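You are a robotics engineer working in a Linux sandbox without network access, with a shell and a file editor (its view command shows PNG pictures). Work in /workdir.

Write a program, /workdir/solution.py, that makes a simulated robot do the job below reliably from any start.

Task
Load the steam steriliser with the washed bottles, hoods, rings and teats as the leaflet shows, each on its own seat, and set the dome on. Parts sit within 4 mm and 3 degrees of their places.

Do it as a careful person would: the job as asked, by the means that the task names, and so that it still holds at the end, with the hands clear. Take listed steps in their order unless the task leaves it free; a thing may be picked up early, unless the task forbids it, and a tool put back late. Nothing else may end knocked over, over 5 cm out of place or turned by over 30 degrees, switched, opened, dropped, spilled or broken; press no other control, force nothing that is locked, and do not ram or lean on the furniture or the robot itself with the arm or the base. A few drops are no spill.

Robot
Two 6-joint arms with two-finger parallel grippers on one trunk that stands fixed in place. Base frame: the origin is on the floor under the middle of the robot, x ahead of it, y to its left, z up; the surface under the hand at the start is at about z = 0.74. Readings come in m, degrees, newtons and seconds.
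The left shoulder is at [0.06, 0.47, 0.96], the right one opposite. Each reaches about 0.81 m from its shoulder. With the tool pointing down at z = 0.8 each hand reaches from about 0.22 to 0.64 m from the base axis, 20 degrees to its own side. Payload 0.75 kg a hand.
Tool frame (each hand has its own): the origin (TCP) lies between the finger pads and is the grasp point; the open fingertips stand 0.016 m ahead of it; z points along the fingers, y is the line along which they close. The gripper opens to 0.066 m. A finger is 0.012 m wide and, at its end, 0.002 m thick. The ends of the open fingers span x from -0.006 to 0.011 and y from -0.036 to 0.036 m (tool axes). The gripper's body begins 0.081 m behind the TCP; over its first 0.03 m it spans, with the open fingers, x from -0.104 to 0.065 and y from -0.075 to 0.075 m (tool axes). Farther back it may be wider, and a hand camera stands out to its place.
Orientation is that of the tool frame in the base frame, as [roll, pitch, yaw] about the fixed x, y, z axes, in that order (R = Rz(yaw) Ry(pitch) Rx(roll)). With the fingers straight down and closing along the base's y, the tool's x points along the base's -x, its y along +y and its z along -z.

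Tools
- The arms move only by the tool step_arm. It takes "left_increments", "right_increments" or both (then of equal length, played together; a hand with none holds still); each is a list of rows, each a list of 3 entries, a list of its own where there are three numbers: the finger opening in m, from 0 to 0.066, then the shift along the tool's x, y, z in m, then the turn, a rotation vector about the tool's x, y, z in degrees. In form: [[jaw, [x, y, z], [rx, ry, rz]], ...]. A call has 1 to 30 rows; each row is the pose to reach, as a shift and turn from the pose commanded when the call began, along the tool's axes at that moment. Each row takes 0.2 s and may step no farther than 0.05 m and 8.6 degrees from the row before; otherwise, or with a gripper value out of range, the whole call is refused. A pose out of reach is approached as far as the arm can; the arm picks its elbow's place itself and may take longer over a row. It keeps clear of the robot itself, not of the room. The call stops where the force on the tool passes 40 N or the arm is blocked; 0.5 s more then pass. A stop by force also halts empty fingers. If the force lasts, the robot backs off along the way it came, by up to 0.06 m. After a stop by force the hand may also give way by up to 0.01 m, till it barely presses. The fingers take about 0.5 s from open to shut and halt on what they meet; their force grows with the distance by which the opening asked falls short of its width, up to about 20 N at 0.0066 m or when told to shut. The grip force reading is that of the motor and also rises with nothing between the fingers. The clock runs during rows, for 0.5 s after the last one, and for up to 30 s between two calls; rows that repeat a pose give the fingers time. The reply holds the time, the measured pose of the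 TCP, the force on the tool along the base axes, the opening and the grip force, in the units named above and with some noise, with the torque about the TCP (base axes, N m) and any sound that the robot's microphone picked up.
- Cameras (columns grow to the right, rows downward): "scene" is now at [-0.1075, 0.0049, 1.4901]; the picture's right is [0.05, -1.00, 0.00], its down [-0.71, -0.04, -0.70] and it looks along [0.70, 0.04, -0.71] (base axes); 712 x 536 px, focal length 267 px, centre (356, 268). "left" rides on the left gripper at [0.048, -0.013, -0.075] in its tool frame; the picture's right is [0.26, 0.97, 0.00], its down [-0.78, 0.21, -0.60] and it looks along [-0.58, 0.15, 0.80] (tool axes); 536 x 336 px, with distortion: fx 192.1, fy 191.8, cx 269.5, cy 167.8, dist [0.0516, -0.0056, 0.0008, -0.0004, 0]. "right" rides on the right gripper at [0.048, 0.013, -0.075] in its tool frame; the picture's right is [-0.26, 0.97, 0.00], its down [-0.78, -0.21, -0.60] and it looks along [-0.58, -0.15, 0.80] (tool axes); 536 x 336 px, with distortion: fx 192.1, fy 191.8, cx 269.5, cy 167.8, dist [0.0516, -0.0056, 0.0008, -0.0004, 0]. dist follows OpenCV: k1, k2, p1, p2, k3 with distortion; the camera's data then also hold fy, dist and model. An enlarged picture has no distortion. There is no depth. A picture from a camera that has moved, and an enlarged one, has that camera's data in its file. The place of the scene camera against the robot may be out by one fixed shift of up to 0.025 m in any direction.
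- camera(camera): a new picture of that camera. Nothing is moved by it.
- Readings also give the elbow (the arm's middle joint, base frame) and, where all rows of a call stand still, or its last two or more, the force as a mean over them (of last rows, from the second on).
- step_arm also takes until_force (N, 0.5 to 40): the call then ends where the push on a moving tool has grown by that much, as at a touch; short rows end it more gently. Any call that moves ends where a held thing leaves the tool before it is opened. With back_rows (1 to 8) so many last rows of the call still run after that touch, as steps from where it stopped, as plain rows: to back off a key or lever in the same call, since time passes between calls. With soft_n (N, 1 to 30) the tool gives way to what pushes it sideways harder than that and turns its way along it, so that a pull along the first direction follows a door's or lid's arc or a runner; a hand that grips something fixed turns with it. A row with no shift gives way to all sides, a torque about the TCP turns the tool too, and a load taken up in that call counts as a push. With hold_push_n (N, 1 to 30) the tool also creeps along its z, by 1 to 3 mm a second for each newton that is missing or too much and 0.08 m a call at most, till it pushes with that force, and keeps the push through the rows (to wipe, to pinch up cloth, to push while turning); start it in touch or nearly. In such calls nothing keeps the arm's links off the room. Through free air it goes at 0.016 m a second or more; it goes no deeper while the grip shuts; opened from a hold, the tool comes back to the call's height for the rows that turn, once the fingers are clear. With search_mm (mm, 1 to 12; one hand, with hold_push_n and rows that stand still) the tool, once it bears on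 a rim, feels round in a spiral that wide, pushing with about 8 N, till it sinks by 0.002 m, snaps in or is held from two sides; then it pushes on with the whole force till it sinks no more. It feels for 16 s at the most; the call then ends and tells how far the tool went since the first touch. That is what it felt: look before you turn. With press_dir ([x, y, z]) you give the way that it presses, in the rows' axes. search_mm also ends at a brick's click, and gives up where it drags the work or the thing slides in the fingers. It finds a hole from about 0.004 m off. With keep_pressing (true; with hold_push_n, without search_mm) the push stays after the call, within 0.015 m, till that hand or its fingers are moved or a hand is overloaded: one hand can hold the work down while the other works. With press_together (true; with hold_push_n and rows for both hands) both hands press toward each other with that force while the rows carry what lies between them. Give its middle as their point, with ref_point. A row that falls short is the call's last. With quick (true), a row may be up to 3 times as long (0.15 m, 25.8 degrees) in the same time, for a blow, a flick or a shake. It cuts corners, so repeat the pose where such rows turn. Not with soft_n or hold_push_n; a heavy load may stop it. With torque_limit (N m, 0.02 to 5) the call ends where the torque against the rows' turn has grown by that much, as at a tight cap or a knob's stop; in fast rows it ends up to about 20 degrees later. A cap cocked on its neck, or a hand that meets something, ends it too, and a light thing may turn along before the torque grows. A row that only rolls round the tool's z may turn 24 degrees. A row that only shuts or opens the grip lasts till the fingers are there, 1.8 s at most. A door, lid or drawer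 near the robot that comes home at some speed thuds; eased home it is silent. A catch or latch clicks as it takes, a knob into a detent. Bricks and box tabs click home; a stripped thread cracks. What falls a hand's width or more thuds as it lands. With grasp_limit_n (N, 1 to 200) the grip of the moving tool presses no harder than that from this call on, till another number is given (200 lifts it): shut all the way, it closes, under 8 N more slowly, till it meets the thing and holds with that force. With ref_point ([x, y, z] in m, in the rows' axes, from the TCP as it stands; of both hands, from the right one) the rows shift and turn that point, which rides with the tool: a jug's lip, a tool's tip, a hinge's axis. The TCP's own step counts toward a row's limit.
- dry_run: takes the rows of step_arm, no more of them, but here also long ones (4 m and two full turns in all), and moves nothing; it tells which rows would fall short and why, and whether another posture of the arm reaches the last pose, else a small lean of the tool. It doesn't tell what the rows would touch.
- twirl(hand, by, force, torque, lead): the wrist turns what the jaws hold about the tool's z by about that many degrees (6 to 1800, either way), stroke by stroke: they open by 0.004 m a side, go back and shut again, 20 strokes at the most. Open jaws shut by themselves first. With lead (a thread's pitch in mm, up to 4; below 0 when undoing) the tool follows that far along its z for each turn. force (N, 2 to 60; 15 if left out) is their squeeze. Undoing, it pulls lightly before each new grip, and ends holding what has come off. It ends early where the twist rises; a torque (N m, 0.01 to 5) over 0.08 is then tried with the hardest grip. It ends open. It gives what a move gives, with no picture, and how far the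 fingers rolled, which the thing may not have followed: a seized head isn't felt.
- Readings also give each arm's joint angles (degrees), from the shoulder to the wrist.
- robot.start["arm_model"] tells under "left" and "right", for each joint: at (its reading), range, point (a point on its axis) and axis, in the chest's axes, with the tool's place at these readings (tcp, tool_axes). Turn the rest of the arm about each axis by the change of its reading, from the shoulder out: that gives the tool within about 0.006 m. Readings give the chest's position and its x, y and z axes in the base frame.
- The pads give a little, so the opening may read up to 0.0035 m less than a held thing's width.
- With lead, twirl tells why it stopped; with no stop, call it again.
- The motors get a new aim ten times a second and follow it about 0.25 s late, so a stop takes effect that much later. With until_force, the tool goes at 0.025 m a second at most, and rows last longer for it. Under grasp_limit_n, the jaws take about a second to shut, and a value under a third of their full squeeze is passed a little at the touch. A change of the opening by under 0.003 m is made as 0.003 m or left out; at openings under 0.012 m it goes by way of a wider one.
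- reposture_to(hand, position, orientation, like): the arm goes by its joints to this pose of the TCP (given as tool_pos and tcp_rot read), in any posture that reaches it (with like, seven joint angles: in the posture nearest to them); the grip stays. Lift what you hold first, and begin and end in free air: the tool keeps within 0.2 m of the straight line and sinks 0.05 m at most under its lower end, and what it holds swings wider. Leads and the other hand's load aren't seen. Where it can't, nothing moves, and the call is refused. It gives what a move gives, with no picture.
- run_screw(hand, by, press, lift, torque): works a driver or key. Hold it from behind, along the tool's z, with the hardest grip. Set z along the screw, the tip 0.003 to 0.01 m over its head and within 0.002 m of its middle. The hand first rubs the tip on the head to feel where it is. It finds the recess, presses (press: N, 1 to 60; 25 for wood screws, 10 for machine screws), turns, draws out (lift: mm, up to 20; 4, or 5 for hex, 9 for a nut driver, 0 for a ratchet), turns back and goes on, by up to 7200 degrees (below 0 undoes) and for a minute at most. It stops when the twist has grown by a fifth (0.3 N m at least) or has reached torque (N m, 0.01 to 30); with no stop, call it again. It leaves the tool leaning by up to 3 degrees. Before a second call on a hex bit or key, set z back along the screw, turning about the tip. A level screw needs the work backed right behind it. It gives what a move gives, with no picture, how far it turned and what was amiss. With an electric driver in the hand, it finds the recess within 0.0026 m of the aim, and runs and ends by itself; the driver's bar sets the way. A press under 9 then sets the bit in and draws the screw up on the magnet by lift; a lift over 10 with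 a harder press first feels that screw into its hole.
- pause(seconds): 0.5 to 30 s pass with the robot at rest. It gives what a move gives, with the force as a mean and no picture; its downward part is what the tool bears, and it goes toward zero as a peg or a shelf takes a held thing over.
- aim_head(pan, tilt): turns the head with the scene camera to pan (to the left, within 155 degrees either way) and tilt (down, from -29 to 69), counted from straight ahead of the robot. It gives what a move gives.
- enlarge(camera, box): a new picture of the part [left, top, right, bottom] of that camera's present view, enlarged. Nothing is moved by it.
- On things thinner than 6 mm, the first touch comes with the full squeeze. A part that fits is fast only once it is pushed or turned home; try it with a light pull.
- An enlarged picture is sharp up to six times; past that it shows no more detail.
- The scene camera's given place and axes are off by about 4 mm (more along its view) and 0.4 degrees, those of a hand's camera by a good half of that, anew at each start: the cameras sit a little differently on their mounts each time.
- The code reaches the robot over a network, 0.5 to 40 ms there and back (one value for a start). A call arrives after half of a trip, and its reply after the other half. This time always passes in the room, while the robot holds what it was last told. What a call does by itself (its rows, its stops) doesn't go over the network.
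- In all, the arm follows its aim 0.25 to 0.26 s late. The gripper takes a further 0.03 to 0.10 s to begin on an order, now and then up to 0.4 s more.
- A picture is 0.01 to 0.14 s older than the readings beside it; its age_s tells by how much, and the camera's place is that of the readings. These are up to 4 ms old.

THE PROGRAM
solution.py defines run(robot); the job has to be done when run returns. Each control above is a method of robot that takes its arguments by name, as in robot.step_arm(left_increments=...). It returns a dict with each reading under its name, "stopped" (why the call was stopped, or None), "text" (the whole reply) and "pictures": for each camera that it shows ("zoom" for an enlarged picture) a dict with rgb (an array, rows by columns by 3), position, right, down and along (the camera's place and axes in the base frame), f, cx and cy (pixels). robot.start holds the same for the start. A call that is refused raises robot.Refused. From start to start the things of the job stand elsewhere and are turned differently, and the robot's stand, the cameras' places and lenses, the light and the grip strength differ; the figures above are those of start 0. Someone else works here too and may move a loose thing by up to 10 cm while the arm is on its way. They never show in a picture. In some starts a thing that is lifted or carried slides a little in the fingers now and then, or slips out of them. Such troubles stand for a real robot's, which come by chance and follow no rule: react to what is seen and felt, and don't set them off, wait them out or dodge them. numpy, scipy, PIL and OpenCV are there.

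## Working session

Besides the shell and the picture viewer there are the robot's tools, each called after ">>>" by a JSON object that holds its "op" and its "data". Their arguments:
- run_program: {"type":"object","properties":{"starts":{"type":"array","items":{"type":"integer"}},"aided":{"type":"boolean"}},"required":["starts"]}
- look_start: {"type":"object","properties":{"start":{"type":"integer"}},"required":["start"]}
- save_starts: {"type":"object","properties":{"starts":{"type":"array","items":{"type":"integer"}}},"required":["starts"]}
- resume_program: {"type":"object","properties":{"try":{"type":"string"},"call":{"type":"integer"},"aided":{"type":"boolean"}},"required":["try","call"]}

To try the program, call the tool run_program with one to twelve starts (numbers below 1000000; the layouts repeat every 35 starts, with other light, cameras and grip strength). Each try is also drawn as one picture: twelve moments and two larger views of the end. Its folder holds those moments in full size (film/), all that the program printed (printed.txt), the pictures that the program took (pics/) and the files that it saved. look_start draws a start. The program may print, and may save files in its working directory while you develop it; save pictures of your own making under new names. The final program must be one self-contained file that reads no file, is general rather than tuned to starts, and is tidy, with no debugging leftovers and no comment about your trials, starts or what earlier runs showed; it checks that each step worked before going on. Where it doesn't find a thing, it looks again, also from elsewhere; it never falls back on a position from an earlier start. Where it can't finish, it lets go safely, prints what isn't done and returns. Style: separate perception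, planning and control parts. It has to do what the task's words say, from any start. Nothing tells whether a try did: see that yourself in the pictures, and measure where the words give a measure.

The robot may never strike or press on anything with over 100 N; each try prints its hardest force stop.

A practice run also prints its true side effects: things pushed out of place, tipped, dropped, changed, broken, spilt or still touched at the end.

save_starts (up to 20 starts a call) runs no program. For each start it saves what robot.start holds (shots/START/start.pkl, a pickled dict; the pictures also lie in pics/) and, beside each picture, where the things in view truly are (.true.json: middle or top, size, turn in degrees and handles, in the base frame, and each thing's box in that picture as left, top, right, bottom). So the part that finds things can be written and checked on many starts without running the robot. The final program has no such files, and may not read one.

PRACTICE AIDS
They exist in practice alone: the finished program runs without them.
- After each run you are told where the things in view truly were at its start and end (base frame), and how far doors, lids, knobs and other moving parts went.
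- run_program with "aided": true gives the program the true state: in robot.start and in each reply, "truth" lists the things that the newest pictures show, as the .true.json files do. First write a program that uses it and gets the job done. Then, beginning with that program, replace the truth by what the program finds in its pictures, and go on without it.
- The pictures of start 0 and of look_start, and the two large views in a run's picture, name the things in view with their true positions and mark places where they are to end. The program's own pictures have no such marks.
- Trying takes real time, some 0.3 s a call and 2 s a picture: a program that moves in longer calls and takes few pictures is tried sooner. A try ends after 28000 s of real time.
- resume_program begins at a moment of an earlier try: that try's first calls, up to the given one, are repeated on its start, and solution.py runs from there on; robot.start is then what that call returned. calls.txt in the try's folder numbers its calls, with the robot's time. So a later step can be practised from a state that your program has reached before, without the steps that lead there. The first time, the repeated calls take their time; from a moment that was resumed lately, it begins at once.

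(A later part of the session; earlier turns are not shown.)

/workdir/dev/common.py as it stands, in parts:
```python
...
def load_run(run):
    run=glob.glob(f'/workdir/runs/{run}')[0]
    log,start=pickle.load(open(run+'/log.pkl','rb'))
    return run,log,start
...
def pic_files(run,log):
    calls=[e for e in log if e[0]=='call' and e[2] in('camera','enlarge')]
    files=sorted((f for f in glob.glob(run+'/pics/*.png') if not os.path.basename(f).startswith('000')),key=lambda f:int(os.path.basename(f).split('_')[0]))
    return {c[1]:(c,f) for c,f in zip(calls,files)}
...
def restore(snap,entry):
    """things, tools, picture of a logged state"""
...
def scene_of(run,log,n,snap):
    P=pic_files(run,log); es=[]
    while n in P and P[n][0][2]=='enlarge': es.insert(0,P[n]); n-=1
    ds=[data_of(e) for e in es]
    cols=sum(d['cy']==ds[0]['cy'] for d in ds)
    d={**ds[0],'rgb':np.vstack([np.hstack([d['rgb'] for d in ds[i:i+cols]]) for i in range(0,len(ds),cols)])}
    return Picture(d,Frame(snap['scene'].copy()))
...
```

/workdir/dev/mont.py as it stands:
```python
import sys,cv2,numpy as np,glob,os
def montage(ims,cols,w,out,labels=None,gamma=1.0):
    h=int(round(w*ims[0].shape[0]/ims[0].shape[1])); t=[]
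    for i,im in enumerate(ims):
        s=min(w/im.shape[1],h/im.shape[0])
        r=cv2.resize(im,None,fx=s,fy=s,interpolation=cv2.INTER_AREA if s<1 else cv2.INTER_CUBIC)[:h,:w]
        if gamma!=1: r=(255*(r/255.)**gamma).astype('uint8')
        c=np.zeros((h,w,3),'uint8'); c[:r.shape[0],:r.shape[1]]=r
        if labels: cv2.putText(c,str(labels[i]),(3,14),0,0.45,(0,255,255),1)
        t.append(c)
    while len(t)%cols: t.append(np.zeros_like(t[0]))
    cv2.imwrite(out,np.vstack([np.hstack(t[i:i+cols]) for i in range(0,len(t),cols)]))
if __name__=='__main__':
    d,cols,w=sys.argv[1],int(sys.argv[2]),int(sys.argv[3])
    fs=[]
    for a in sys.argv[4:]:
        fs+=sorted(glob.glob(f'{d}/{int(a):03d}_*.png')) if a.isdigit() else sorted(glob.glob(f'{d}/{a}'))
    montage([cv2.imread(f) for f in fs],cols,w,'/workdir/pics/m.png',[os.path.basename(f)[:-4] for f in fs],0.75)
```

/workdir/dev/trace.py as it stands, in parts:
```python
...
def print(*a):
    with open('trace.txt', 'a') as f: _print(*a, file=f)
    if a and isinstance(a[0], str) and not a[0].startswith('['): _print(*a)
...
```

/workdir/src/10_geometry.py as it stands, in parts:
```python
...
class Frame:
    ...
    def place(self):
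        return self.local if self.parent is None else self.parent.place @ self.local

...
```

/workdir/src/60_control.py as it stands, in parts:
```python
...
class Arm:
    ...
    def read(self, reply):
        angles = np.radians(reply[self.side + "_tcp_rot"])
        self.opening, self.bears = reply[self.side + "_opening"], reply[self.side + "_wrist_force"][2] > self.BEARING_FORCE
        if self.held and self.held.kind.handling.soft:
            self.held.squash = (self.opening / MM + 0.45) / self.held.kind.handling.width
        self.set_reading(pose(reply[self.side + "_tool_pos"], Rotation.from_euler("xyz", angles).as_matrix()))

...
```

>>> {"op": "run_program", "data": {"starts": [55,57,58,59,60,196,107,111]}}

```text
start 55: the program ran to its end; ended at 802 s after 619 calls; force stops 0; side effects: none; picture: runs/036_start55/film.png
truly, at the start (base frame, m): steam steriliser middle [0.476, 0.05, 0.832], turned -90.0 degrees; purple washed hood middle [0.511, 0.466, 0.767], turned -90.0 degrees; purple washed ring middle [0.437, 0.466, 0.754], turned -90.0 degrees; purple washed bottle middle [0.593, 0.392, 0.79], turned 90.0 degrees; amber teat middle [0.369, 0.466, 0.765], turned -90.0 degrees; purple washed hood middle [0.511, 0.392, 0.767], turned -90.0 degrees; purple washed ring middle [0.437, 0.392, 0.754], turned -90.0 degrees; amber teat middle [0.369, 0.392, 0.765], turned -90.0 degrees; purple washed bottle middle [0.593, 0.466, 0.79], turned 90.0 degrees; purple washed bottle middle [0.593, 0.318, 0.79], turned 90.0 degrees; purple washed hood middle [0.511, 0.318, 0.767], turned -90.0 degrees; purple washed ring middle [0.437, 0.318, 0.754], turned -90.0 degrees; upper rack middle [0.396, -0.185, 0.762], turned -90.0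 degrees; amber teat middle [0.369, 0.318, 0.765], turned -90.0 degrees; purple washed bottle middle [0.593, 0.244, 0.79], turned 90.0 degrees; purple washed hood middle [0.511, 0.244, 0.767], turned -90.0 degrees
truly, at the end (base frame, m): steam steriliser middle [0.476, 0.05, 0.832], turned -90.0 degrees; purple washed hood middle [0.477, -0.023, 0.823], turned -5.0 degrees; purple washed ring middle [0.476, 0.115, 0.912], turned -165.0 degrees; purple washed bottle middle [0.425, 0.0, 0.846], turned 116.0 degrees; amber teat middle [0.429, 0.005, 0.925], turned -90.0 degrees; purple washed ring middle [0.413, 0.051, 0.912], turned -104.0 degrees; amber teat middle [0.521, 0.096, 0.925], turned -165.0 degrees; purple washed hood middle [0.405, 0.05, 0.823], turned -40.0 degrees; purple washed ring middle [0.538, 0.05, 0.912], turned -75.0 degrees; upper rack middle [0.476, 0.05, 0.921], turned -90.0 degrees; amber teat middle [0.522, 0.005, 0.925], turned 180.0 degrees; purple washed bottle middle [0.425, 0.1, 0.846], turned 80.0 degrees; purple washed hood middle [0.476, 0.122, 0.823], turned -125.0 degrees; steriliser dome middle [0.477, 0.05, 0.893], turned -82.0 degrees; purple washed ring middle [0.476, -0.012, 0.912], turned 15.0 degrees; amber teat middle [0.43, 0.097, 0.925], turned 171.0 degrees
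The steriliser is loaded and its dome is on.
END [619 802s] real 1023

start 57: the program ran to its end; ended at 596 s after 416 calls; force stops 0; side effects: st rack is still touched; picture: runs/036_start57/film.png
truly, at the start (base frame, m): steam steriliser middle [0.376, 0.1, 0.832], turned -90.0 degrees; purple washed hood middle [0.411, 0.517, 0.767], turned -88.0 degrees; purple washed ring middle [0.337, 0.514, 0.754], turned -88.0 degrees; purple washed bottle middle [0.496, 0.446, 0.79], turned 92.0 degrees; amber teat middle [0.269, 0.511, 0.765], turned -88.0 degrees; purple washed hood middle [0.414, 0.443, 0.767], turned -88.0 degrees; purple washed ring middle [0.34, 0.44, 0.754], turned -88.0 degrees; amber teat middle [0.272, 0.437, 0.765], turned -88.0 degrees; purple washed bottle middle [0.493, 0.52, 0.79], turned 92.0 degrees; purple washed bottle middle [0.499, 0.372, 0.79], turned 92.0 degrees; purple washed hood middle [0.417, 0.369, 0.767], turned -88.0 degrees; purple washed ring middle [0.343, 0.366, 0.754], turned -88.0 degrees; upper rack middle [0.296, -0.135, 0.762], turned -90.0 degrees; amber teat middle [0.275, 0.363, 0.765], turned -88.0 degrees; purple washed bottle middle [0.501, 0.298, 0.79], turned 92.0 degrees; purple washed hood middle [0.419, 0.295, 0.767], turned -88.0 degrees
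truly, at the end (base frame, m): steam steriliser middle [0.376, 0.1, 0.832], turned -90.0 degrees; purple washed hood middle [0.376, 0.029, 0.823], turned 23.0 degrees; purple washed ring middle [0.337, 0.514, 0.754], turned -88.0 degrees; purple washed bottle middle [0.426, 0.151, 0.846], turned 52.0 degrees; amber teat middle [0.269, 0.511, 0.765], turned -88.0 degrees; purple washed hood middle [0.447, 0.099, 0.823], turned 163.0 degrees; purple washed ring middle [0.34, 0.44, 0.754], turned -88.0 degrees; amber teat middle [0.272, 0.437, 0.765], turned -88.0 degrees; purple washed bottle middle [0.307, 0.04, 0.849], turned 133.0 degrees; purple washed bottle middle [0.325, 0.15, 0.846], turned 66.0 degrees; purple washed hood middle [0.305, 0.099, 0.823], turned -42.0 degrees; purple washed ring middle [0.343, 0.366, 0.754], turned -88.0 degrees; upper rack middle [0.231, -0.044, 0.815], turned -95.0 degrees; amber teat middle [0.275, 0.363, 0.765], turned -88.0 degrees; purple washed bottle middle [0.426, 0.051, 0.846], turned 122.0 degrees; purple washed hood middle [0.377, 0.171, 0.823], turned -123.0 degrees
Setback: a loose thing is not seen where it was, and may be in the way.
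Setback: the rack is not where it was.
Setback: the rack is not where it was.
Setback: the rack is not where it was.
Setback: the rack is not where it was.
Setback: the rack is not where it was.
Setback: the rack does not go to its place in this grip.
Not done: 1 x bottle, 1 x rack, 4 x ring, 4 x teat, 1 x dome
END [416 596s] real 788

start 58: the program ran to its end; ended at 816 s after 640 calls; force stops 0; side effects: none; picture: runs/036_start58/film.png
truly, at the start (base frame, m): steam steriliser middle [0.372, 0.1, 0.832], turned -90.0 degrees; purple washed hood middle [0.411, 0.516, 0.767], turned -90.0 degrees; purple washed ring middle [0.337, 0.516, 0.754], turned -90.0 degrees; purple washed bottle middle [0.493, 0.442, 0.79], turned 90.0 degrees; amber teat middle [0.269, 0.516, 0.765], turned -90.0 degrees; purple washed hood middle [0.411, 0.442, 0.767], turned -90.0 degrees; purple washed ring middle [0.337, 0.442, 0.754], turned -90.0 degrees; amber teat middle [0.269, 0.442, 0.765], turned -90.0 degrees; purple washed bottle middle [0.493, 0.516, 0.79], turned 90.0 degrees; purple washed bottle middle [0.493, 0.368, 0.79], turned 90.0 degrees; purple washed hood middle [0.411, 0.368, 0.767], turned -90.0 degrees; purple washed ring middle [0.337, 0.368, 0.754], turned -90.0 degrees; upper rack middle [0.288, -0.123, 0.762], turned -91.0 degrees; amber teat middle [0.269, 0.368, 0.765], turned -90.0 degrees; purple washed bottle middle [0.493, 0.294, 0.79], turned 90.0 degrees; purple washed hood middle [0.411, 0.294, 0.767], turned -90.0 degrees
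truly, at the end (base frame, m): steam steriliser middle [0.372, 0.1, 0.832], turned -90.0 degrees; purple washed hood middle [0.373, 0.03, 0.823], turned 20.0 degrees; purple washed ring middle [0.309, 0.1, 0.912], turned 90.0 degrees; amber teat middle [0.418, 0.147, 0.925], turned -141.0 degrees; purple washed ring middle [0.373, 0.038, 0.912], turned -80.0 degrees; amber teat middle [0.418, 0.054, 0.925], turned -45.0 degrees; purple washed bottle middle [0.322, 0.05, 0.846], turned 131.0 degrees; purple washed bottle middle [0.322, 0.151, 0.846], turned 65.0 degrees; purple washed hood middle [0.302, 0.101, 0.823], turned -45.0 degrees; purple washed ring middle [0.435, 0.101, 0.912], turned -127.0 degrees; upper rack middle [0.373, 0.1, 0.921], turned -90.0 degrees; amber teat middle [0.326, 0.054, 0.925], turned -110.0 degrees; purple washed hood middle [0.373, 0.171, 0.823], turned -125.0 degrees; steriliser dome middle [0.372, 0.101, 0.893], turned -93.0 degrees; purple washed ring middle [0.373, 0.163, 0.912], turned -5.0 degrees; amber teat middle [0.326, 0.146, 0.925], turned 170.0 degrees
Setback: a loose thing is not seen where it was, and may be in the way.
The steriliser is loaded and its dome is on.
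END [640 816s] real 1066

start 59: the program ran to its end; ended at 827 s after 640 calls; force stops 0; side effects: none; picture: runs/036_start59/film.png
truly, at the start (base frame, m): steam steriliser middle [0.376, 0.15, 0.832], turned -90.0 degrees; purple washed hood middle [0.411, 0.566, 0.767], turned -90.0 degrees; purple washed ring middle [0.337, 0.566, 0.754], turned -90.0 degrees; purple washed bottle middle [0.493, 0.492, 0.79], turned 90.0 degrees; amber teat middle [0.269, 0.566, 0.765], turned -90.0 degrees; purple washed hood middle [0.411, 0.492, 0.767], turned -90.0 degrees; purple washed ring middle [0.337, 0.492, 0.754], turned -90.0 degrees; amber teat middle [0.269, 0.492, 0.765], turned -90.0 degrees; purple washed bottle middle [0.493, 0.566, 0.79], turned 90.0 degrees; purple washed bottle middle [0.493, 0.418, 0.79], turned 90.0 degrees; purple washed hood middle [0.411, 0.418, 0.767], turned -90.0 degrees; purple washed ring middle [0.337, 0.418, 0.754], turned -90.0 degrees; upper rack middle [0.285, -0.093, 0.762], turned -93.0 degrees; amber teat middle [0.269, 0.418, 0.765], turned -90.0 degrees; purple washed bottle middle [0.493, 0.344, 0.79], turned 90.0 degrees; purple washed hood middle [0.411, 0.344, 0.767], turned -90.0 degrees
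truly, at the end (base frame, m): steam steriliser middle [0.376, 0.15, 0.832], turned -90.0 degrees; purple washed ring middle [0.375, 0.214, 0.912], turned -110.0 degrees; purple washed bottle middle [0.326, 0.1, 0.846], turned 130.0 degrees; amber teat middle [0.329, 0.194, 0.925], turned -79.0 degrees; purple washed hood middle [0.377, 0.078, 0.823], turned 20.0 degrees; purple washed ring middle [0.438, 0.151, 0.912], turned -98.0 degrees; amber teat middle [0.421, 0.105, 0.925], turned -55.0 degrees; purple washed bottle middle [0.324, 0.201, 0.846], turned 61.0 degrees; purple washed ring middle [0.377, 0.087, 0.912], turned -164.0 degrees; upper rack middle [0.375, 0.15, 0.921], turned -89.0 degrees; amber teat middle [0.42, 0.197, 0.925], turned -119.0 degrees; purple washed hood middle [0.306, 0.15, 0.823], turned -35.0 degrees; steriliser dome middle [0.375, 0.15, 0.893], turned -62.0 degrees; purple washed ring middle [0.313, 0.148, 0.912], turned -24.0 degrees; amber teat middle [0.331, 0.104, 0.925], turned -109.0 degrees; drying tray middle [0.381, 0.455, 0.757], turned -90.0 degrees
The steriliser is loaded and its dome is on.
END [640 827s] real 1054

start 60: the program ran to its end; ended at 831 s after 656 calls; force stops 0; side effects: none; picture: runs/036_start60/film.png
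truly, at the start (base frame, m): steam steriliser middle [0.426, 0.1, 0.832], turned -90.0 degrees; purple washed hood middle [0.459, 0.503, 0.767], turned -90.0 degrees; purple washed ring middle [0.378, 0.525, 0.754], turned -1.0 degrees; purple washed bottle middle [0.541, 0.429, 0.79], turned 90.0 degrees; amber teat middle [0.317, 0.503, 0.765], turned -90.0 degrees; purple washed hood middle [0.459, 0.429, 0.767], turned -90.0 degrees; purple washed ring middle [0.385, 0.429, 0.754], turned -90.0 degrees; amber teat middle [0.317, 0.429, 0.765], turned -90.0 degrees; purple washed bottle middle [0.541, 0.503, 0.79], turned 90.0 degrees; purple washed bottle middle [0.541, 0.355, 0.79], turned 90.0 degrees; purple washed hood middle [0.459, 0.355, 0.767], turned -90.0 degrees; purple washed ring middle [0.385, 0.355, 0.754], turned -90.0 degrees; upper rack middle [0.346, -0.135, 0.762], turned -90.0 degrees; amber teat middle [0.317, 0.355, 0.765], turned -90.0 degrees; purple washed bottle middle [0.541, 0.281, 0.79], turned 90.0 degrees; purple washed hood middle [0.459, 0.281, 0.767], turned -90.0 degrees
truly, at the end (base frame, m): steam steriliser middle [0.426, 0.1, 0.832], turned -90.0 degrees; purple washed hood middle [0.427, 0.03, 0.823], turned -35.0 degrees; purple washed ring middle [0.426, 0.163, 0.912], turned -51.0 degrees; purple washed bottle middle [0.375, 0.049, 0.846], turned 130.0 degrees; amber teat middle [0.471, 0.146, 0.925], turned -135.0 degrees; purple washed ring middle [0.426, 0.037, 0.912], turned -89.0 degrees; amber teat middle [0.38, 0.055, 0.925], turned -120.0 degrees; purple washed hood middle [0.355, 0.101, 0.823], turned -125.0 degrees; purple washed ring middle [0.489, 0.1, 0.912], turned -170.0 degrees; upper rack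 middle [0.426, 0.1, 0.921], turned -90.0 degrees; amber teat middle [0.472, 0.054, 0.925], turned 146.0 degrees; purple washed bottle middle [0.374, 0.151, 0.846], turned 75.0 degrees; steriliser dome middle [0.426, 0.1, 0.893], turned -91.0 degrees; purple washed ring middle [0.364, 0.1, 0.912], turned -60.0 degrees; amber teat middle [0.379, 0.146, 0.925], turned -24.0 degrees; drying tray middle [0.429, 0.392, 0.757], turned -90.0 degrees
Setback: a loose thing is not seen where it was, and may be in the way.
The steriliser is loaded and its dome is on.
END [656 830s] real 1062

start 196: the program ran to its end; ended at 845 s after 677 calls; force stops 0; side effects: none; picture: runs/036_start196/film.png
truly, at the start (base frame, m): steam steriliser middle [0.526, 0.05, 0.832], turned -90.0 degrees; purple washed hood middle [0.561, 0.466, 0.767], turned -90.0 degrees; purple washed ring middle [0.487, 0.466, 0.754], turned -90.0 degrees; purple washed bottle middle [0.643, 0.392, 0.79], turned 90.0 degrees; amber teat middle [0.419, 0.466, 0.765], turned -90.0 degrees; purple washed hood middle [0.561, 0.392, 0.767], turned -90.0 degrees; purple washed ring middle [0.487, 0.392, 0.754], turned -90.0 degrees; amber teat middle [0.419, 0.392, 0.765], turned -90.0 degrees; purple washed bottle middle [0.643, 0.466, 0.79], turned 90.0 degrees; purple washed bottle middle [0.643, 0.318, 0.79], turned 90.0 degrees; purple washed hood middle [0.561, 0.318, 0.767], turned -90.0 degrees; purple washed ring middle [0.487, 0.318, 0.754], turned -90.0 degrees; upper rack middle [0.436, -0.175, 0.762], turned -88.0 degrees; amber teat middle [0.419, 0.318, 0.765], turned -90.0 degrees; purple washed bottle middle [0.643, 0.244, 0.79], turned 90.0 degrees; purple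 washed hood middle [0.561, 0.244, 0.767], turned -90.0 degrees
truly, at the end (base frame, m): steam steriliser middle [0.526, 0.05, 0.832], turned -90.0 degrees; purple washed ring middle [0.589, 0.051, 0.912], turned -86.0 degrees; amber teat middle [0.479, 0.005, 0.925], turned -95.0 degrees; purple washed hood middle [0.526, -0.021, 0.823], turned -56.0 degrees; purple washed ring middle [0.525, -0.012, 0.912], turned 45.0 degrees; amber teat middle [0.572, 0.005, 0.925], turned -165.0 degrees; purple washed bottle middle [0.475, -0.001, 0.846], turned 110.0 degrees; purple washed hood middle [0.527, 0.122, 0.823], turned -131.0 degrees; purple washed ring middle [0.526, 0.114, 0.912], turned -90.0 degrees; upper rack middle [0.526, 0.051, 0.921], turned -90.0 degrees; amber teat middle [0.571, 0.096, 0.925], turned -145.0 degrees; purple washed bottle middle [0.474, 0.1, 0.846], turned 79.0 degrees; purple washed hood middle [0.455, 0.051, 0.823], turned -40.0 degrees; steriliser dome middle [0.526, 0.05, 0.893], turned -64.0 degrees; purple washed ring middle [0.462, 0.052, 0.912], turned -60.0 degrees; amber teat middle [0.48, 0.096, 0.925], turned -61.0 degrees
The steriliser is loaded and its dome is on.
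END [677 845s] real 1062

start 107: the program ran to its end; ended at 803 s after 629 calls; force stops 0; side effects: none; picture: runs/036_start107/film.png
truly, at the start (base frame, m): steam steriliser middle [0.376, 0.05, 0.832], turned -90.0 degrees; purple washed hood middle [0.411, 0.466, 0.767], turned -90.0 degrees; purple washed ring middle [0.337, 0.466, 0.754], turned -90.0 degrees; purple washed bottle middle [0.493, 0.392, 0.79], turned 90.0 degrees; amber teat middle [0.269, 0.466, 0.765], turned -90.0 degrees; purple washed hood middle [0.411, 0.392, 0.767], turned -90.0 degrees; purple washed ring middle [0.337, 0.392, 0.754], turned -90.0 degrees; amber teat middle [0.269, 0.392, 0.765], turned -90.0 degrees; purple washed bottle middle [0.493, 0.466, 0.79], turned 90.0 degrees; purple washed bottle middle [0.493, 0.318, 0.79], turned 90.0 degrees; purple washed hood middle [0.411, 0.318, 0.767], turned -90.0 degrees; purple washed ring middle [0.337, 0.318, 0.754], turned -90.0 degrees; upper rack middle [0.296, -0.185, 0.762], turned -90.0 degrees; amber teat middle [0.269, 0.318, 0.765], turned -90.0 degrees; purple washed bottle middle [0.493, 0.244, 0.79], turned 90.0 degrees; purple washed hood middle [0.411, 0.244, 0.767], turned -90.0 degrees
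truly, at the end (base frame, m): steam steriliser middle [0.376, 0.05, 0.832], turned -90.0 degrees; purple washed hood middle [0.377, -0.021, 0.823], turned -5.0 degrees; purple washed ring middle [0.376, 0.115, 0.912], turned 0.0 degrees; purple washed bottle middle [0.325, 0.0, 0.846], turned 125.0 degrees; amber teat middle [0.331, 0.098, 0.925], turned -141.0 degrees; purple washed ring middle [0.312, 0.052, 0.912], turned -171.0 degrees; amber teat middle [0.422, 0.097, 0.925], turned -116.0 degrees; purple washed bottle middle [0.425, -0.001, 0.846], turned 104.0 degrees; purple washed hood middle [0.305, 0.051, 0.823], turned -35.0 degrees; purple washed ring middle [0.375, -0.012, 0.912], turned 28.0 degrees; upper rack middle [0.376, 0.051, 0.921], turned -91.0 degrees; amber teat middle [0.328, 0.006, 0.925], turned -165.0 degrees; purple washed bottle middle [0.326, 0.102, 0.846], turned 80.0 degrees; steriliser dome middle [0.374, 0.05, 0.893], turned -78.0 degrees; purple washed ring middle [0.438, 0.049, 0.912], turned -92.0 degrees; amber teat middle [0.421, 0.004, 0.925], turned -101.0 degrees
The steriliser is loaded and its dome is on.
END [629 803s] real 1031

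start 111: the program ran to its end; ended at 939 s after 757 calls; force stops 0; side effects: none; picture: runs/036_start111/film.png
truly, at the start (base frame, m): steam steriliser middle [0.476, 0.1, 0.832], turned -90.0 degrees; purple washed hood middle [0.511, 0.516, 0.767], turned -90.0 degrees; purple washed ring middle [0.437, 0.516, 0.754], turned -90.0 degrees; purple washed bottle middle [0.593, 0.442, 0.79], turned 90.0 degrees; amber teat middle [0.369, 0.516, 0.765], turned -90.0 degrees; purple washed hood middle [0.511, 0.442, 0.767], turned -90.0 degrees; purple washed ring middle [0.437, 0.442, 0.754], turned -90.0 degrees; amber teat middle [0.369, 0.442, 0.765], turned -90.0 degrees; purple washed bottle middle [0.593, 0.516, 0.79], turned 90.0 degrees; purple washed bottle middle [0.593, 0.368, 0.79], turned 90.0 degrees; purple washed hood middle [0.511, 0.368, 0.767], turned -90.0 degrees; purple washed ring middle [0.437, 0.368, 0.754], turned -90.0 degrees; upper rack middle [0.386, -0.124, 0.762], turned -90.0 degrees; amber teat middle [0.369, 0.368, 0.765], turned -90.0 degrees; purple washed bottle middle [0.593, 0.294, 0.79], turned 90.0 degrees; purple washed hood middle [0.511, 0.294, 0.767], turned -90.0 degrees
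truly, at the end (base frame, m): steam steriliser middle [0.476, 0.1, 0.832], turned -90.0 degrees; purple washed ring middle [0.413, 0.103, 0.912], turned 169.0 degrees; amber teat middle [0.432, 0.147, 0.925], turned -76.0 degrees; purple washed hood middle [0.477, 0.028, 0.823], turned -56.0 degrees; purple washed ring middle [0.479, 0.163, 0.912], turned -162.0 degrees; amber teat middle [0.429, 0.055, 0.925], turned -100.0 degrees; purple washed bottle middle [0.425, 0.05, 0.846], turned 130.0 degrees; purple washed hood middle [0.405, 0.1, 0.823], turned -96.0 degrees; purple washed ring middle [0.539, 0.098, 0.912], turned -82.0 degrees; upper rack middle [0.477, 0.1, 0.921], turned -91.0 degrees; amber teat middle [0.521, 0.053, 0.925], turned -131.0 degrees; purple washed bottle middle [0.425, 0.151, 0.846], turned 79.0 degrees; steriliser dome middle [0.477, 0.101, 0.893], turned -50.0 degrees; purple washed ring middle [0.474, 0.037, 0.912], turned 33.0 degrees; amber teat middle [0.523, 0.145, 0.925], turned -97.0 degrees; drying tray middle [0.481, 0.405, 0.757], turned -90.0 degrees
Setback: a loose thing is not seen where it was, and may be in the way.
The steriliser is loaded and its dome is on.
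END [757 939s] real 1187
```

```bash
cd /workdir && awk '/PICK rack/{f=1} f' runs/036_start57/trace.txt | grep -vE "^Setback|LOCK" | cut -c1-200 | head -90
```

```text
[277 381s] PICK rack left tilt 30 yaws -90 -90 (0.289 -0.142 0.740) -> (0.371 0.093 0.898)
[279 391s]   travel l True sigma 1.4 left (3.8 2.2 -100.5 -0.2 0.8 0.4)
[280 391s]   orient l True sup 0.92 n 126 chi 0.4 (-0.1 -0.4 -0.2 -0.0 0.0 -0.0) sd (0.8 0.8 0.9 0.2 0.2 0.2)
[281 393s]   travel l True sigma 1.1 left (1.6 1.6 -50.1 -0.1 0.2 0.1)
[282 393s]   orient l True sup 0.87 n 98 chi 0.4 (0.2 -0.1 -0.2 0.0 -0.0 0.0) sd (0.7 0.7 0.7 0.2 0.1 0.2)
[282 393s]   refit rack   True sup 0.77 n 426 chi 0.8 (0.4 -0.0 -0.6 0.0 0.0 -0.0) sd (0.1 0.1 0.2 0.1)
[283 395s]   travel l True sigma 1.3 left (-1.2 2.8 -33.6 0.1 0.4 0.3)
[284 395s]   orient l True sup 0.97 n 90 chi 0.4 (-0.1 0.1 -0.4 0.0 0.0 -0.0) sd (0.9 0.8 0.7 0.2 0.1 0.2)
[284 395s] SETBACK a loose thing is not seen where it was, and may be in the way
[286 405s]   travel l True sigma 1.7 left (2.3 3.6 6.8 1.4 0.0 0.3)
[294 405s] SURVEY 19 ste 0.79/0.79 0.1|tra 0.89/0.86 0.0|dom 0.96/0.96 0.0|rac 0.02/0.11 9.5 ASKEW (9.5 2.2 11.8 1.2)|GONE|rin 0.90/0.92 0.0|rin 0.94/0.94 0.0|rin 0.93/0.93 0.0|rin 0.89/0.89 0.0|tea 0
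[295 413s]   travel l True sigma 1.2 left (-1.8 0.8 -41.4 -0.2 0.7 0.2)
[296 413s]   orient l True sup 0.78 n 832 chi 0.4 (-0.3 0.1 -0.2 -0.0 -0.0 -0.0) sd (0.2 0.2 0.2 0.0 0.1 0.0)
[297 416s]   travel l True sigma 1.1 left (2.3 1.1 -74.0 0.6 -0.5 -0.1)
[298 416s]   orient l True sup 0.77 n 622 chi 0.8 (0.2 0.0 -0.2 -0.1 -0.1 -0.0) sd (0.2 0.2 0.2 0.0 0.1 0.0)
[299 423s]   travel l True sigma 1.6 left (-0.2 -0.3 3.6 0.3 -0.3 0.4)
[299 423s] PICK rack left tilt 0 yaws -1 -0 (0.232 -0.090 0.740) -> (0.371 0.093 0.898)
[301 432s]   travel l True sigma 1.3 left (-2.3 1.4 -47.7 -0.2 0.8 0.1)
[302 432s]   orient l True sup 0.78 n 121 chi 0.5 (-0.3 -0.2 0.2 0.0 0.0 0.0) sd (0.9 0.5 0.7 0.1 0.2 0.1)
[303 433s]   travel l True sigma 1.1 left (2.3 1.0 -38.1 0.1 -0.3 -0.1)
[304 433s]   orient l True sup 0.73 n 88 chi 0.5 (-0.0 -0.1 -0.0 -0.0 -0.0 0.0) sd (0.9 0.5 0.7 0.1 0.2 0.1)
[304 433s]   refit rack   False sup 0.39 n 197 chi 0.4 (0.1 1.1 -0.1 0.0 0.0 0.3) sd (0.3 0.2 0.4 0.2)
[304 433s] SETBACK the rack is not where it was
[306 442s]   travel l True sigma 1.6 left (1.8 2.7 5.5 0.5 -0.2 0.3)
[314 442s] SURVEY 20 ste 0.79/0.79 0.2|tra 0.91/0.90 0.1|dom 0.96/0.96 0.0|rin 0.92/0.91 0.0|rin 0.94/0.93 0.0|rin 0.93/0.94 0.0|rin 0.91/0.91 0.0|tea 0.74/0.75 0.0|tea 0.73/0.74 0.0|tea 0.69/0.69 0.0
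[314 442s] PICK rack left tilt 0 yaws -1 -0 (0.232 -0.090 0.740) -> (0.371 0.093 0.898)
[316 452s]   travel l True sigma 1.1 left (-4.5 1.9 -47.2 0.4 0.7 -0.4)
[317 452s]   orient l True sup 0.76 n 112 chi 0.5 (0.1 0.0 0.2 0.0 -0.0 0.0) sd (0.9 0.4 0.7 0.1 0.1 0.1)
[318 453s]   travel l True sigma 1.1 left (1.9 -0.4 -38.0 -0.3 -0.3 -0.1)
[319 453s]   orient l True sup 0.74 n 95 chi 0.6 (-0.1 0.1 -0.0 -0.0 -0.0 0.0) sd (0.9 0.4 0.7 0.1 0.1 0.1)
[319 453s]   refit rack   False sup 0.39 n 195 chi 0.3 (-0.0 1.0 -0.0 0.0 0.0 0.2) sd (0.3 0.2 0.4 0.2)
[319 453s] SETBACK the rack is not where it was
[321 461s]   travel l True sigma 1.6 left (-0.6 1.6 5.1 0.6 0.1 0.2)
[329 461s] SURVEY 20 ste 0.79/0.80 0.2|tra 0.91/0.86 0.0|dom 0.96/0.96 0.0|rin 0.92/0.92 0.0|rin 0.93/0.93 0.0|rin 0.93/0.93 0.0|rin 0.91/0.91 0.0|tea 0.74/0.74 0.0|tea 0.75/0.75 0.0|tea 0.70/0.68 0.0
[329 461s] PICK rack left tilt 0 yaws -1 -0 (0.232 -0.090 0.740) -> (0.371 0.093 0.898)
[331 472s]   travel l True sigma 1.1 left (-1.8 2.0 -50.3 0.4 0.9 0.0)
[332 472s]   orient l True sup 0.77 n 120 chi 0.3 (0.0 -0.0 -0.1 -0.0 0.0 0.0) sd (0.8 0.4 0.6 0.1 0.1 0.1)
[333 473s]   travel l True sigma 1.1 left (2.0 -2.0 -33.9 -0.8 -0.2 -0.1)
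[334 473s]   orient l True sup 0.70 n 93 chi 0.4 (0.0 -0.1 0.0 -0.0 -0.0 -0.0) sd (0.8 0.4 0.6 0.1 0.1 0.1)
[334 473s]   refit rack   False sup 0.39 n 193 chi 0.5 (-0.0 1.2 -0.2 0.0 0.0 0.1) sd (0.3 0.2 0.4 0.2)
[334 473s] SETBACK the rack is not where it was
[336 481s]   travel l True sigma 1.6 left (-0.5 3.3 4.4 1.3 0.4 0.4)
[344 481s] SURVEY 20 ste 0.79/0.79 0.2|tra 0.90/0.84 0.0|dom 0.96/0.96 0.0|rin 0.91/0.91 0.0|rin 0.94/0.94 0.0|rin 0.92/0.93 0.0|rin 0.91/0.90 0.0|tea 0.74/0.74 0.0|tea 0.74/0.74 0.0|tea 0.70/0.69 0.0
[344 481s] PICK rack left tilt 0 yaws -1 -0 (0.232 -0.090 0.740) -> (0.371 0.093 0.898)
[346 491s]   travel l True sigma 1.0 left (-3.0 2.7 -48.3 0.6 1.0 -0.1)
[347 491s]   orient l True sup 0.79 n 114 chi 0.8 (0.0 0.0 0.2 0.1 -0.0 0.0) sd (0.8 0.4 0.6 0.1 0.1 0.1)
[348 493s]   travel l True sigma 1.0 left (2.1 -1.9 -36.8 -0.8 0.4 -0.1)
[349 493s]   orient l True sup 0.74 n 103 chi 0.6 (-0.0 -0.1 -0.1 -0.0 0.0 -0.0) sd (0.8 0.4 0.6 0.1 0.1 0.1)
[349 493s]   refit rack   False sup 0.39 n 199 chi 0.3 (0.0 0.9 -0.1 0.0 0.0 0.3) sd (0.3 0.2 0.4 0.2)
[349 493s] SETBACK the rack is not where it was
[351 501s]   travel l True sigma 1.6 left (-1.0 3.4 3.8 1.2 0.5 0.1)
[359 501s] SURVEY 20 ste 0.80/0.79 0.1|tra 0.90/0.88 0.0|dom 0.96/0.96 0.0|rin 0.90/0.91 0.0|rin 0.93/0.94 0.0|rin 0.92/0.92 0.0|rin 0.91/0.91 0.0|tea 0.74/0.74 0.0|tea 0.75/0.76 0.0|tea 0.70/0.69 0.0
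[359 501s] PICK rack left tilt 0 yaws -1 -0 (0.232 -0.090 0.740) -> (0.371 0.093 0.898)
[361 512s]   travel l True sigma 1.0 left (-1.3 2.0 -48.8 0.1 0.9 -0.0)
[362 512s]   orient l True sup 0.78 n 118 chi 0.3 (0.1 0.1 -0.0 0.0 -0.0 -0.0) sd (0.8 0.4 0.6 0.1 0.1 0.1)
[363 513s]   travel l True sigma 1.0 left (2.0 -1.2 -37.3 -0.6 0.2 0.4)
[364 513s]   orient l True sup 0.76 n 105 chi 0.5 (-0.1 0.0 -0.0 0.0 0.0 0.0) sd (0.8 0.4 0.6 0.1 0.1 0.1)
[364 513s]   refit rack   False sup 0.37 n 186 chi 0.4 (-0.1 1.1 0.0 0.0 0.0 0.1) sd (0.3 0.1 0.4 0.2)
[364 513s] SETBACK the rack is not where it was
[366 521s]   travel l True sigma 1.6 left (0.5 1.3 7.2 0.3 0.2 0.0)
[374 521s] SURVEY 20 ste 0.80/0.80 0.2|tra 0.91/0.85 0.1|dom 0.96/0.96 0.0|rin 0.91/0.91 0.0|rin 0.94/0.93 0.0|rin 0.93/0.93 0.0|rin 0.90/0.90 0.0|tea 0.74/0.74 0.0|tea 0.73/0.73 0.0|tea 0.70/0.70 0.0
[374 521s] PICK rack left tilt 0 yaws -1 -1 (0.232 -0.090 0.740) -> (0.371 0.093 0.898)
[376 532s]   travel l True sigma 1.0 left (-1.3 3.2 -49.6 0.6 0.3 0.4)
[377 532s]   orient l True sup 0.77 n 109 chi 0.4 (0.0 0.0 -0.1 -0.0 0.0 0.0) sd (0.8 0.4 0.6 0.1 0.1 0.1)
[378 533s]   travel l True sigma 1.0 left (0.9 -4.6 -34.6 -1.0 -0.0 -0.4)
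[379 533s]   orient l True sup 0.73 n 102 chi 0.5 (0.1 -0.1 0.0 -0.0 -0.0 -0.0) sd (0.8 0.4 0.6 0.1 0.1 0.1)
[379 533s]   refit rack   True sup 0.41 n 209 chi 0.4 (-0.1 1.1 -0.1 0.0 0.0 0.4) sd (0.3 0.2 0.4 0.2)
[380 535s]   travel l True sigma 1.1 left (3.3 2.1 -30.0 0.1 -0.2 0.3)
[381 535s]   orient l True sup 0.79 n 38 chi 0.3 (0.0 0.1 0.2 -0.0 -0.0 -0.0) sd (0.9 0.5 0.7 0.2 0.2 0.2)
[382 537s]   bring 1 calls, z 74.1 left (-0.4 -0.0 0.7 -0.3 0.4 0.1) F [4.4, -14.1, -2.5] jaw 37.4
[384 540s]   bring 2 calls, z 43.9 left (-1.1 0.6 -1.0 0.2 0.0 -0.2) F [-2.4, 10.7, 1.2] jaw 37.4
[385 540s]   orient l False sup 0.62 n 10 chi 0.3 (0.1 -0.1 -0.0 0.0 0.0 -0.0) sd (1.0 0.6 0.7 0.2 0.2 0.2)
[385 540s]   refit rack   True sup 0.80 n 315 chi 0.1 (-0.0 0.0 0.1 0.0 0.0 -0.1) sd (0.1 0.1 0.1 0.1)
[386 541s]   jaw 0 {'grasp_limit_n': 200} -> 0.0236 29.3
[388 543s]   orient l False sup 0.42 n 5 chi 0.1 (0.0 -0.0 0.0 -0.0 0.0 -0.0) sd (1.0 0.6 0.7 0.2 0.2 0.2)
[388 543s]   inhand rack True SLID sup 0.82 chi 4.8 (-2.8 -0.4 0.3 0.5 -5.0 -0.7) sup 0.83 chi 0.6 (-2.8 -0.3 0.3 0.5 -5.1 -0.7) n 330 sq 1.000
[389 543s]   carrier ste 0.74/0.72 0.1 (-0.0 -0.0 0.0 0.0 0.0 -0.1)
[390 549s]   travel l True sigma 1.1 left (3.2 -1.8 -52.2 0.6 0.2 0.1)
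[391 549s]   carrier ste 0.81/0.82 0.0 (0.0 0.0 0.0 0.0 0.0 0.1)
[392 554s]   travel l True sigma 1.2 left (-0.9 0.3 -34.8 -0.3 0.2 -0.0)
[393 554s]   orient l False sup 0.42 n 70 chi 1.1 (0.5 -0.1 -0.1 -0.2 -0.1 0.1) sd (0.9 1.1 0.9 0.1 0.2 0.2)
[393 554s]   inhand rack True SLID sup 0.05 chi 1.6 (-0.4 1.3 -0.2 -1.2 0.2 -0.1) sup 0.76 chi 3.0 (-16.0 0.1 -3.3 -0.1 -26.9 0.3) n 333 sq 1.000
[393 554s] SETBACK the rack does not go to its place in this grip
[394 557s]   travel l False sigma 1.7 left (-103.9 -140.6 -224.3 16.7 17.0 70.7)
[398 570s]   bring 4 calls, z 223.7 left (49.0 -106.7 28.2 -9.0 -9.0 7.1) F [2.4, -4.6, -3.1] jaw 23.6
[399 576s]   bring 1 calls, z 1.5 left (27.1 -39.8 -54.3 4.0 -7.0 -1.9) F [-0.7, 10.7, 27.1] jaw 24.0
[400 578s]   jaw 0.0358 {} -> 0.0364 0.7
[402 581s]   travel l True sigma 1.6 left (19.0 604.8 139.0 5.8 -36.3 1.7)
[410 581s] SURVEY 18 ste 0.68/0.64 0.1|tra 0.61/0.58 0.2|dom 0.95/0.94 0.0|rin 0.86/0.86 0.0|rin 0.00/0.00 0.0|rin 0.00/0.00 0.0|rin 0.92/0.93 0.1|tea 0.60/0.75 0.1|tea 0.00/0.00 0.0|tea 0.70/0.72 0.0
[411 589s]   travel l True sigma 1.1 left (22.0 309.8 -68.7 -10.4 -37.3 -46.4)
```

View /workdir/runs/036_start57/film.png

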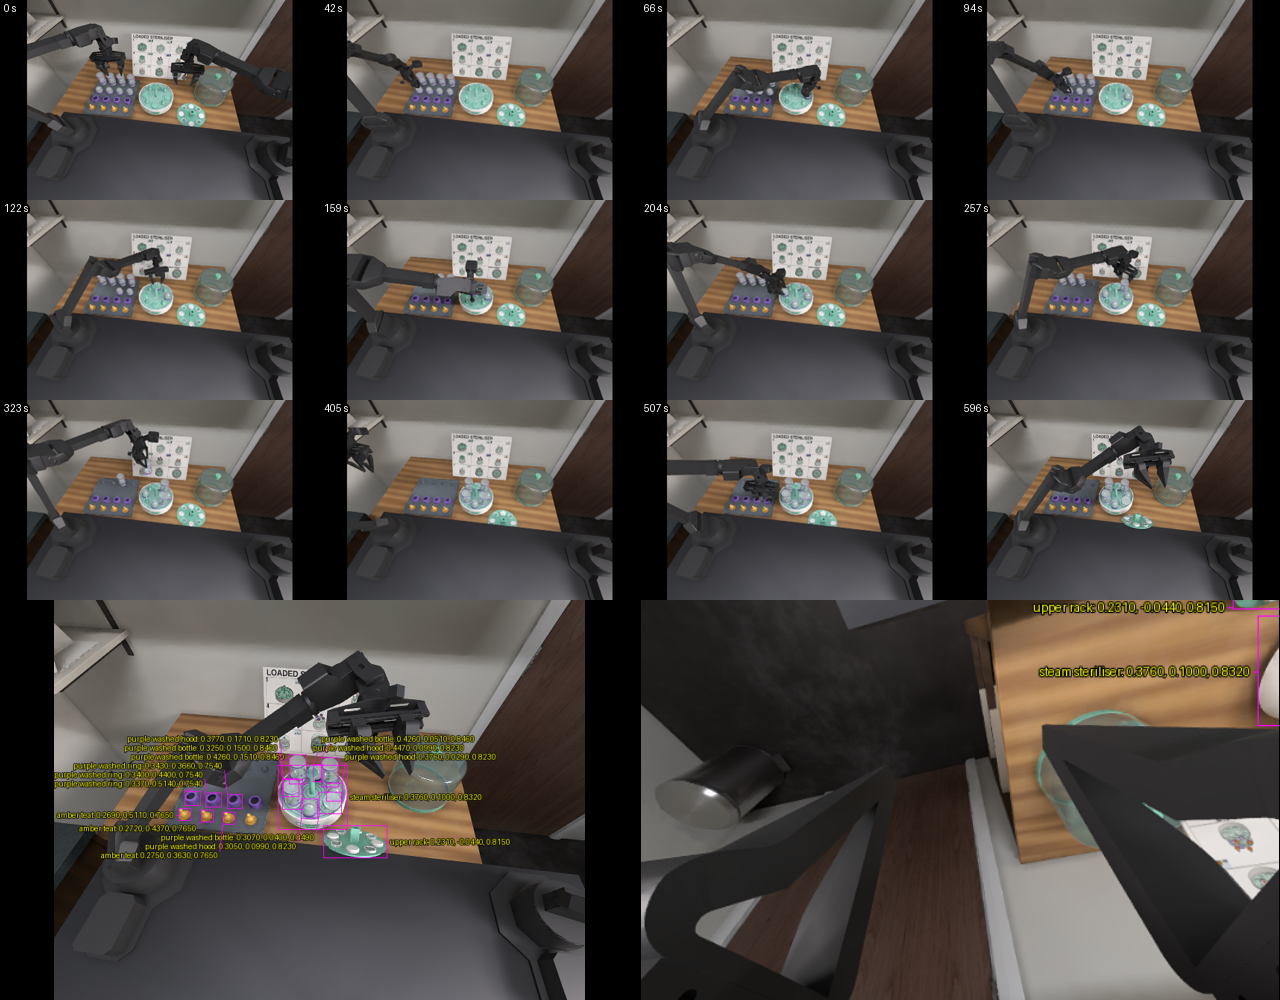

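```bash
cd /workdir && python3 - <<'EOF'
import cv2,numpy as np
r='runs/036_start57/'
ims=[cv2.imread(r+f) for f in ('v304.jpg','v385.jpg','v388.jpg','v393.jpg')]
cv2.imwrite('pics/m1.png',np.vstack([np.hstack(ims[:2]),np.hstack(ims[2:])]))
s=cv2.imread(r+'s314.jpg'); print(s.shape); cv2.imwrite('pics/m2.png',cv2.resize(s[s.shape[0]//3:],None,fx=.5,fy=.5,interpolation=cv2.INTER_AREA))
EOF
```

```text
(1072, 2848, 3)
```

View /workdir/pics/m1.png

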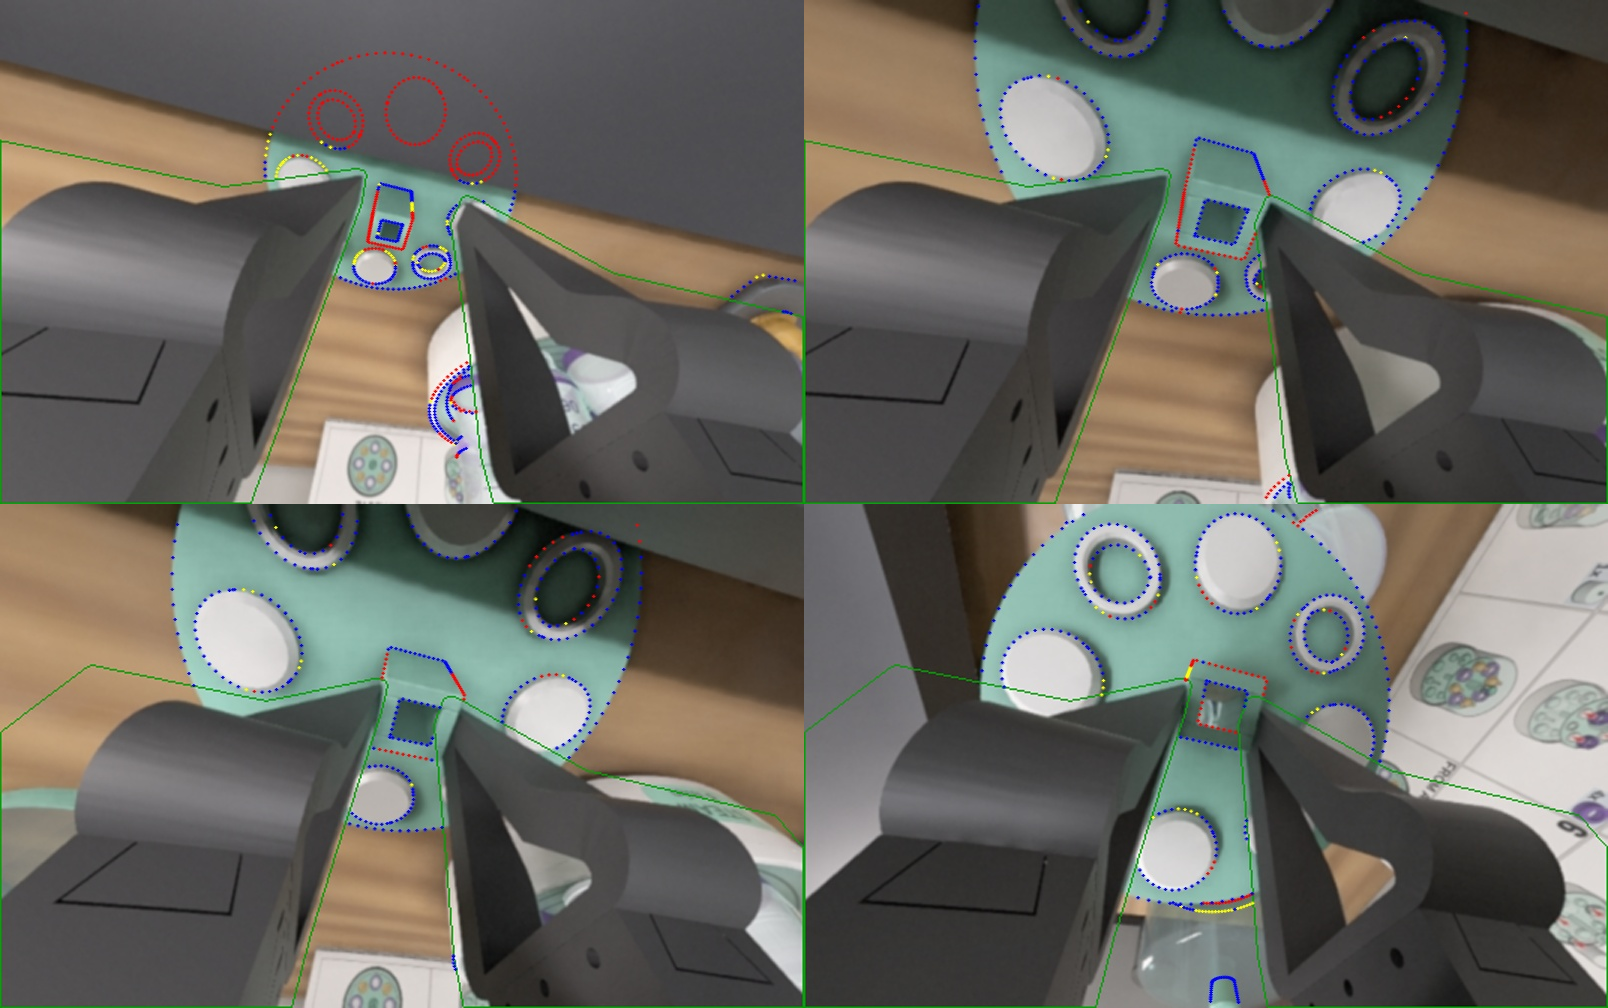

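View /workdir/pics/m2.png

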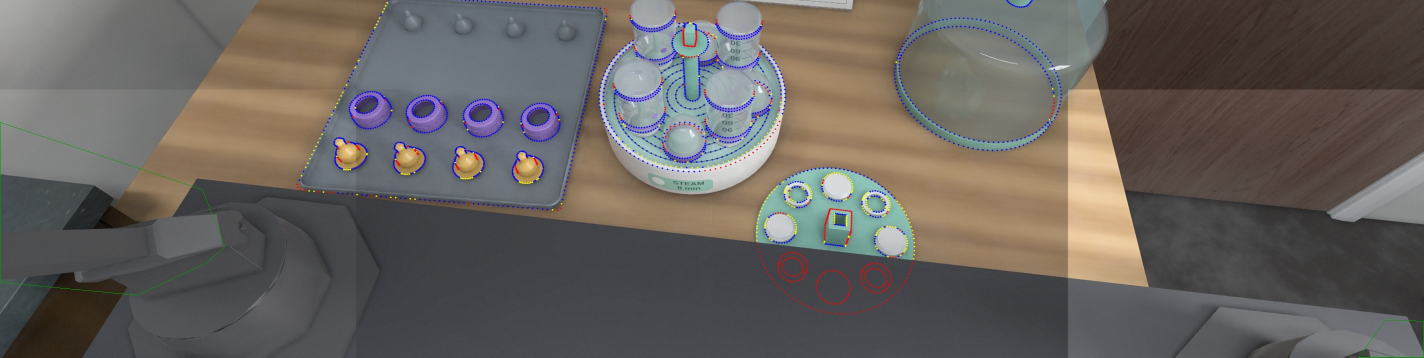

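```bash
cd /workdir && cat > dev/d1.py <<'EOF'
exec(open('/workdir/dev/common.py').read())
run,log,start=load_run('036_start57'); P=pic_files(run,log)
def rays(pic,px):
    K=np.array([[pic.focal[0],0,pic.centre[0]],[0,pic.focal[1],pic.centre[1]],[0,0,1]])
    u=cv2.undistortPoints(np.array(px,float).reshape(-1,1,2),K,pic.distortion).reshape(-1,2)
    return np.c_[u,np.ones(len(u))]@pic.camera.place[:3,:3].T
off=None
for n,pts in ((304,[(20,66),(200,112),(560,200),(780,253)]),(385,[(1470-804,25),(1600-804,63)]),(388,[(1330*0+560,534-504),(790,607-504)])):
    snap=[e[3] for e in log if e[0]=='state' and e[1]==n][0]
    things,tools,pic=restore(snap,P[n]); off=things[0].position-[0.376,0.1,0.74]
    eye=pic.camera.position-off
    print(n,'eye',eye,'off',off)
    for r in rays(pic,np.array(pts)/1.5):
        print('   x at z',[(z,round(float(eye[0]+r[0]*(z-eye[2])/r[2]),4)) for z in (.76,.78,.80,.82,.84)])
snap=[e[3] for e in log if e[0]=='state' and e[1]==314][0]
pic=scene_of(run,log,314,snap); eye=pic.camera.position-off
for r in rays(pic,np.array([(400,197),(700,235),(1100,283)])*2+[0,1072//3]): print('scene',[(z,round(float(eye[0]+r[0]*(z-eye[2])/r[2]),4)) for z in (.76,.78,.80,.82,.84)])
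EOF
python3 dev/d1.py
python3 - <<'EOF'
exec(open('/workdir/dev/common.py').read())
o=[]
for d in sorted(glob.glob('/workdir/runs/03*')):
    if not os.path.exists(d+'/log.pkl'): continue
    log,start=pickle.load(open(d+'/log.pkl','rb'))
    s=[e[3] for e in log if e[0]=='state' and e[2]=='survey'][0]; p=s['things'][0][1][:2,3]
    o.append([(p[0]-.376+.025)%.05-.025,(p[1]+.025)%.05-.025])
o=np.array(o)*1e3; print(len(o),np.sort(o[:,0]).round(0))
EOF
```

```text
304 eye [ 0.1396 -0.0971  0.94  ] off [-0.0054 -0.0071  0.    ]
   x at z [(0.76, 0.2022), (0.78, 0.1952), (0.8, 0.1882), (0.82, 0.1813), (0.84, 0.1743)]
   x at z [(0.76, 0.2016), (0.78, 0.1947), (0.8, 0.1878), (0.82, 0.1809), (0.84, 0.1741)]
   x at z [(0.76, 0.2014), (0.78, 0.1946), (0.8, 0.1877), (0.82, 0.1808), (0.84, 0.1739)]
   x at z [(0.76, 0.2042), (0.78, 0.197), (0.8, 0.1898), (0.82, 0.1827), (0.84, 0.1755)]
385 eye [ 0.1927 -0.0969  0.8626] off [-0.0054 -0.0071  0.    ]
   x at z [(0.76, 0.1752), (0.78, 0.1786), (0.8, 0.182), (0.82, 0.1854), (0.84, 0.1888)]
   x at z [(0.76, 0.1747), (0.78, 0.1782), (0.8, 0.1817), (0.82, 0.1852), (0.84, 0.1887)]
388 eye [ 0.1919 -0.0983  0.8895] off [-0.0054 -0.0071  0.    ]
   x at z [(0.76, 0.1782), (0.78, 0.1803), (0.8, 0.1824), (0.82, 0.1845), (0.84, 0.1866)]
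   x at z [(0.76, 0.1789), (0.78, 0.1809), (0.8, 0.1829), (0.82, 0.1849), (0.84, 0.1869)]
scene [(0.76, 0.2185), (0.78, 0.2091), (0.8, 0.1997), (0.82, 0.1903), (0.84, 0.1809)]
scene [(0.76, 0.2119), (0.78, 0.2027), (0.8, 0.1935), (0.82, 0.1843), (0.84, 0.1751)]
scene [(0.76, 0.2069), (0.78, 0.1979), (0.8, 0.1888), (0.82, 0.1797), (0.84, 0.1706)]
30 [-15. -13. -10.  -8.  -8.  -7.  -7.  -6.  -6.  -5.  -4.  -4.  -3.  -2.  -2.  -2.   0.   1.   1.   1.   3.   6.   7.   9.   9.  10.  11.  11.  14.  19.]
```

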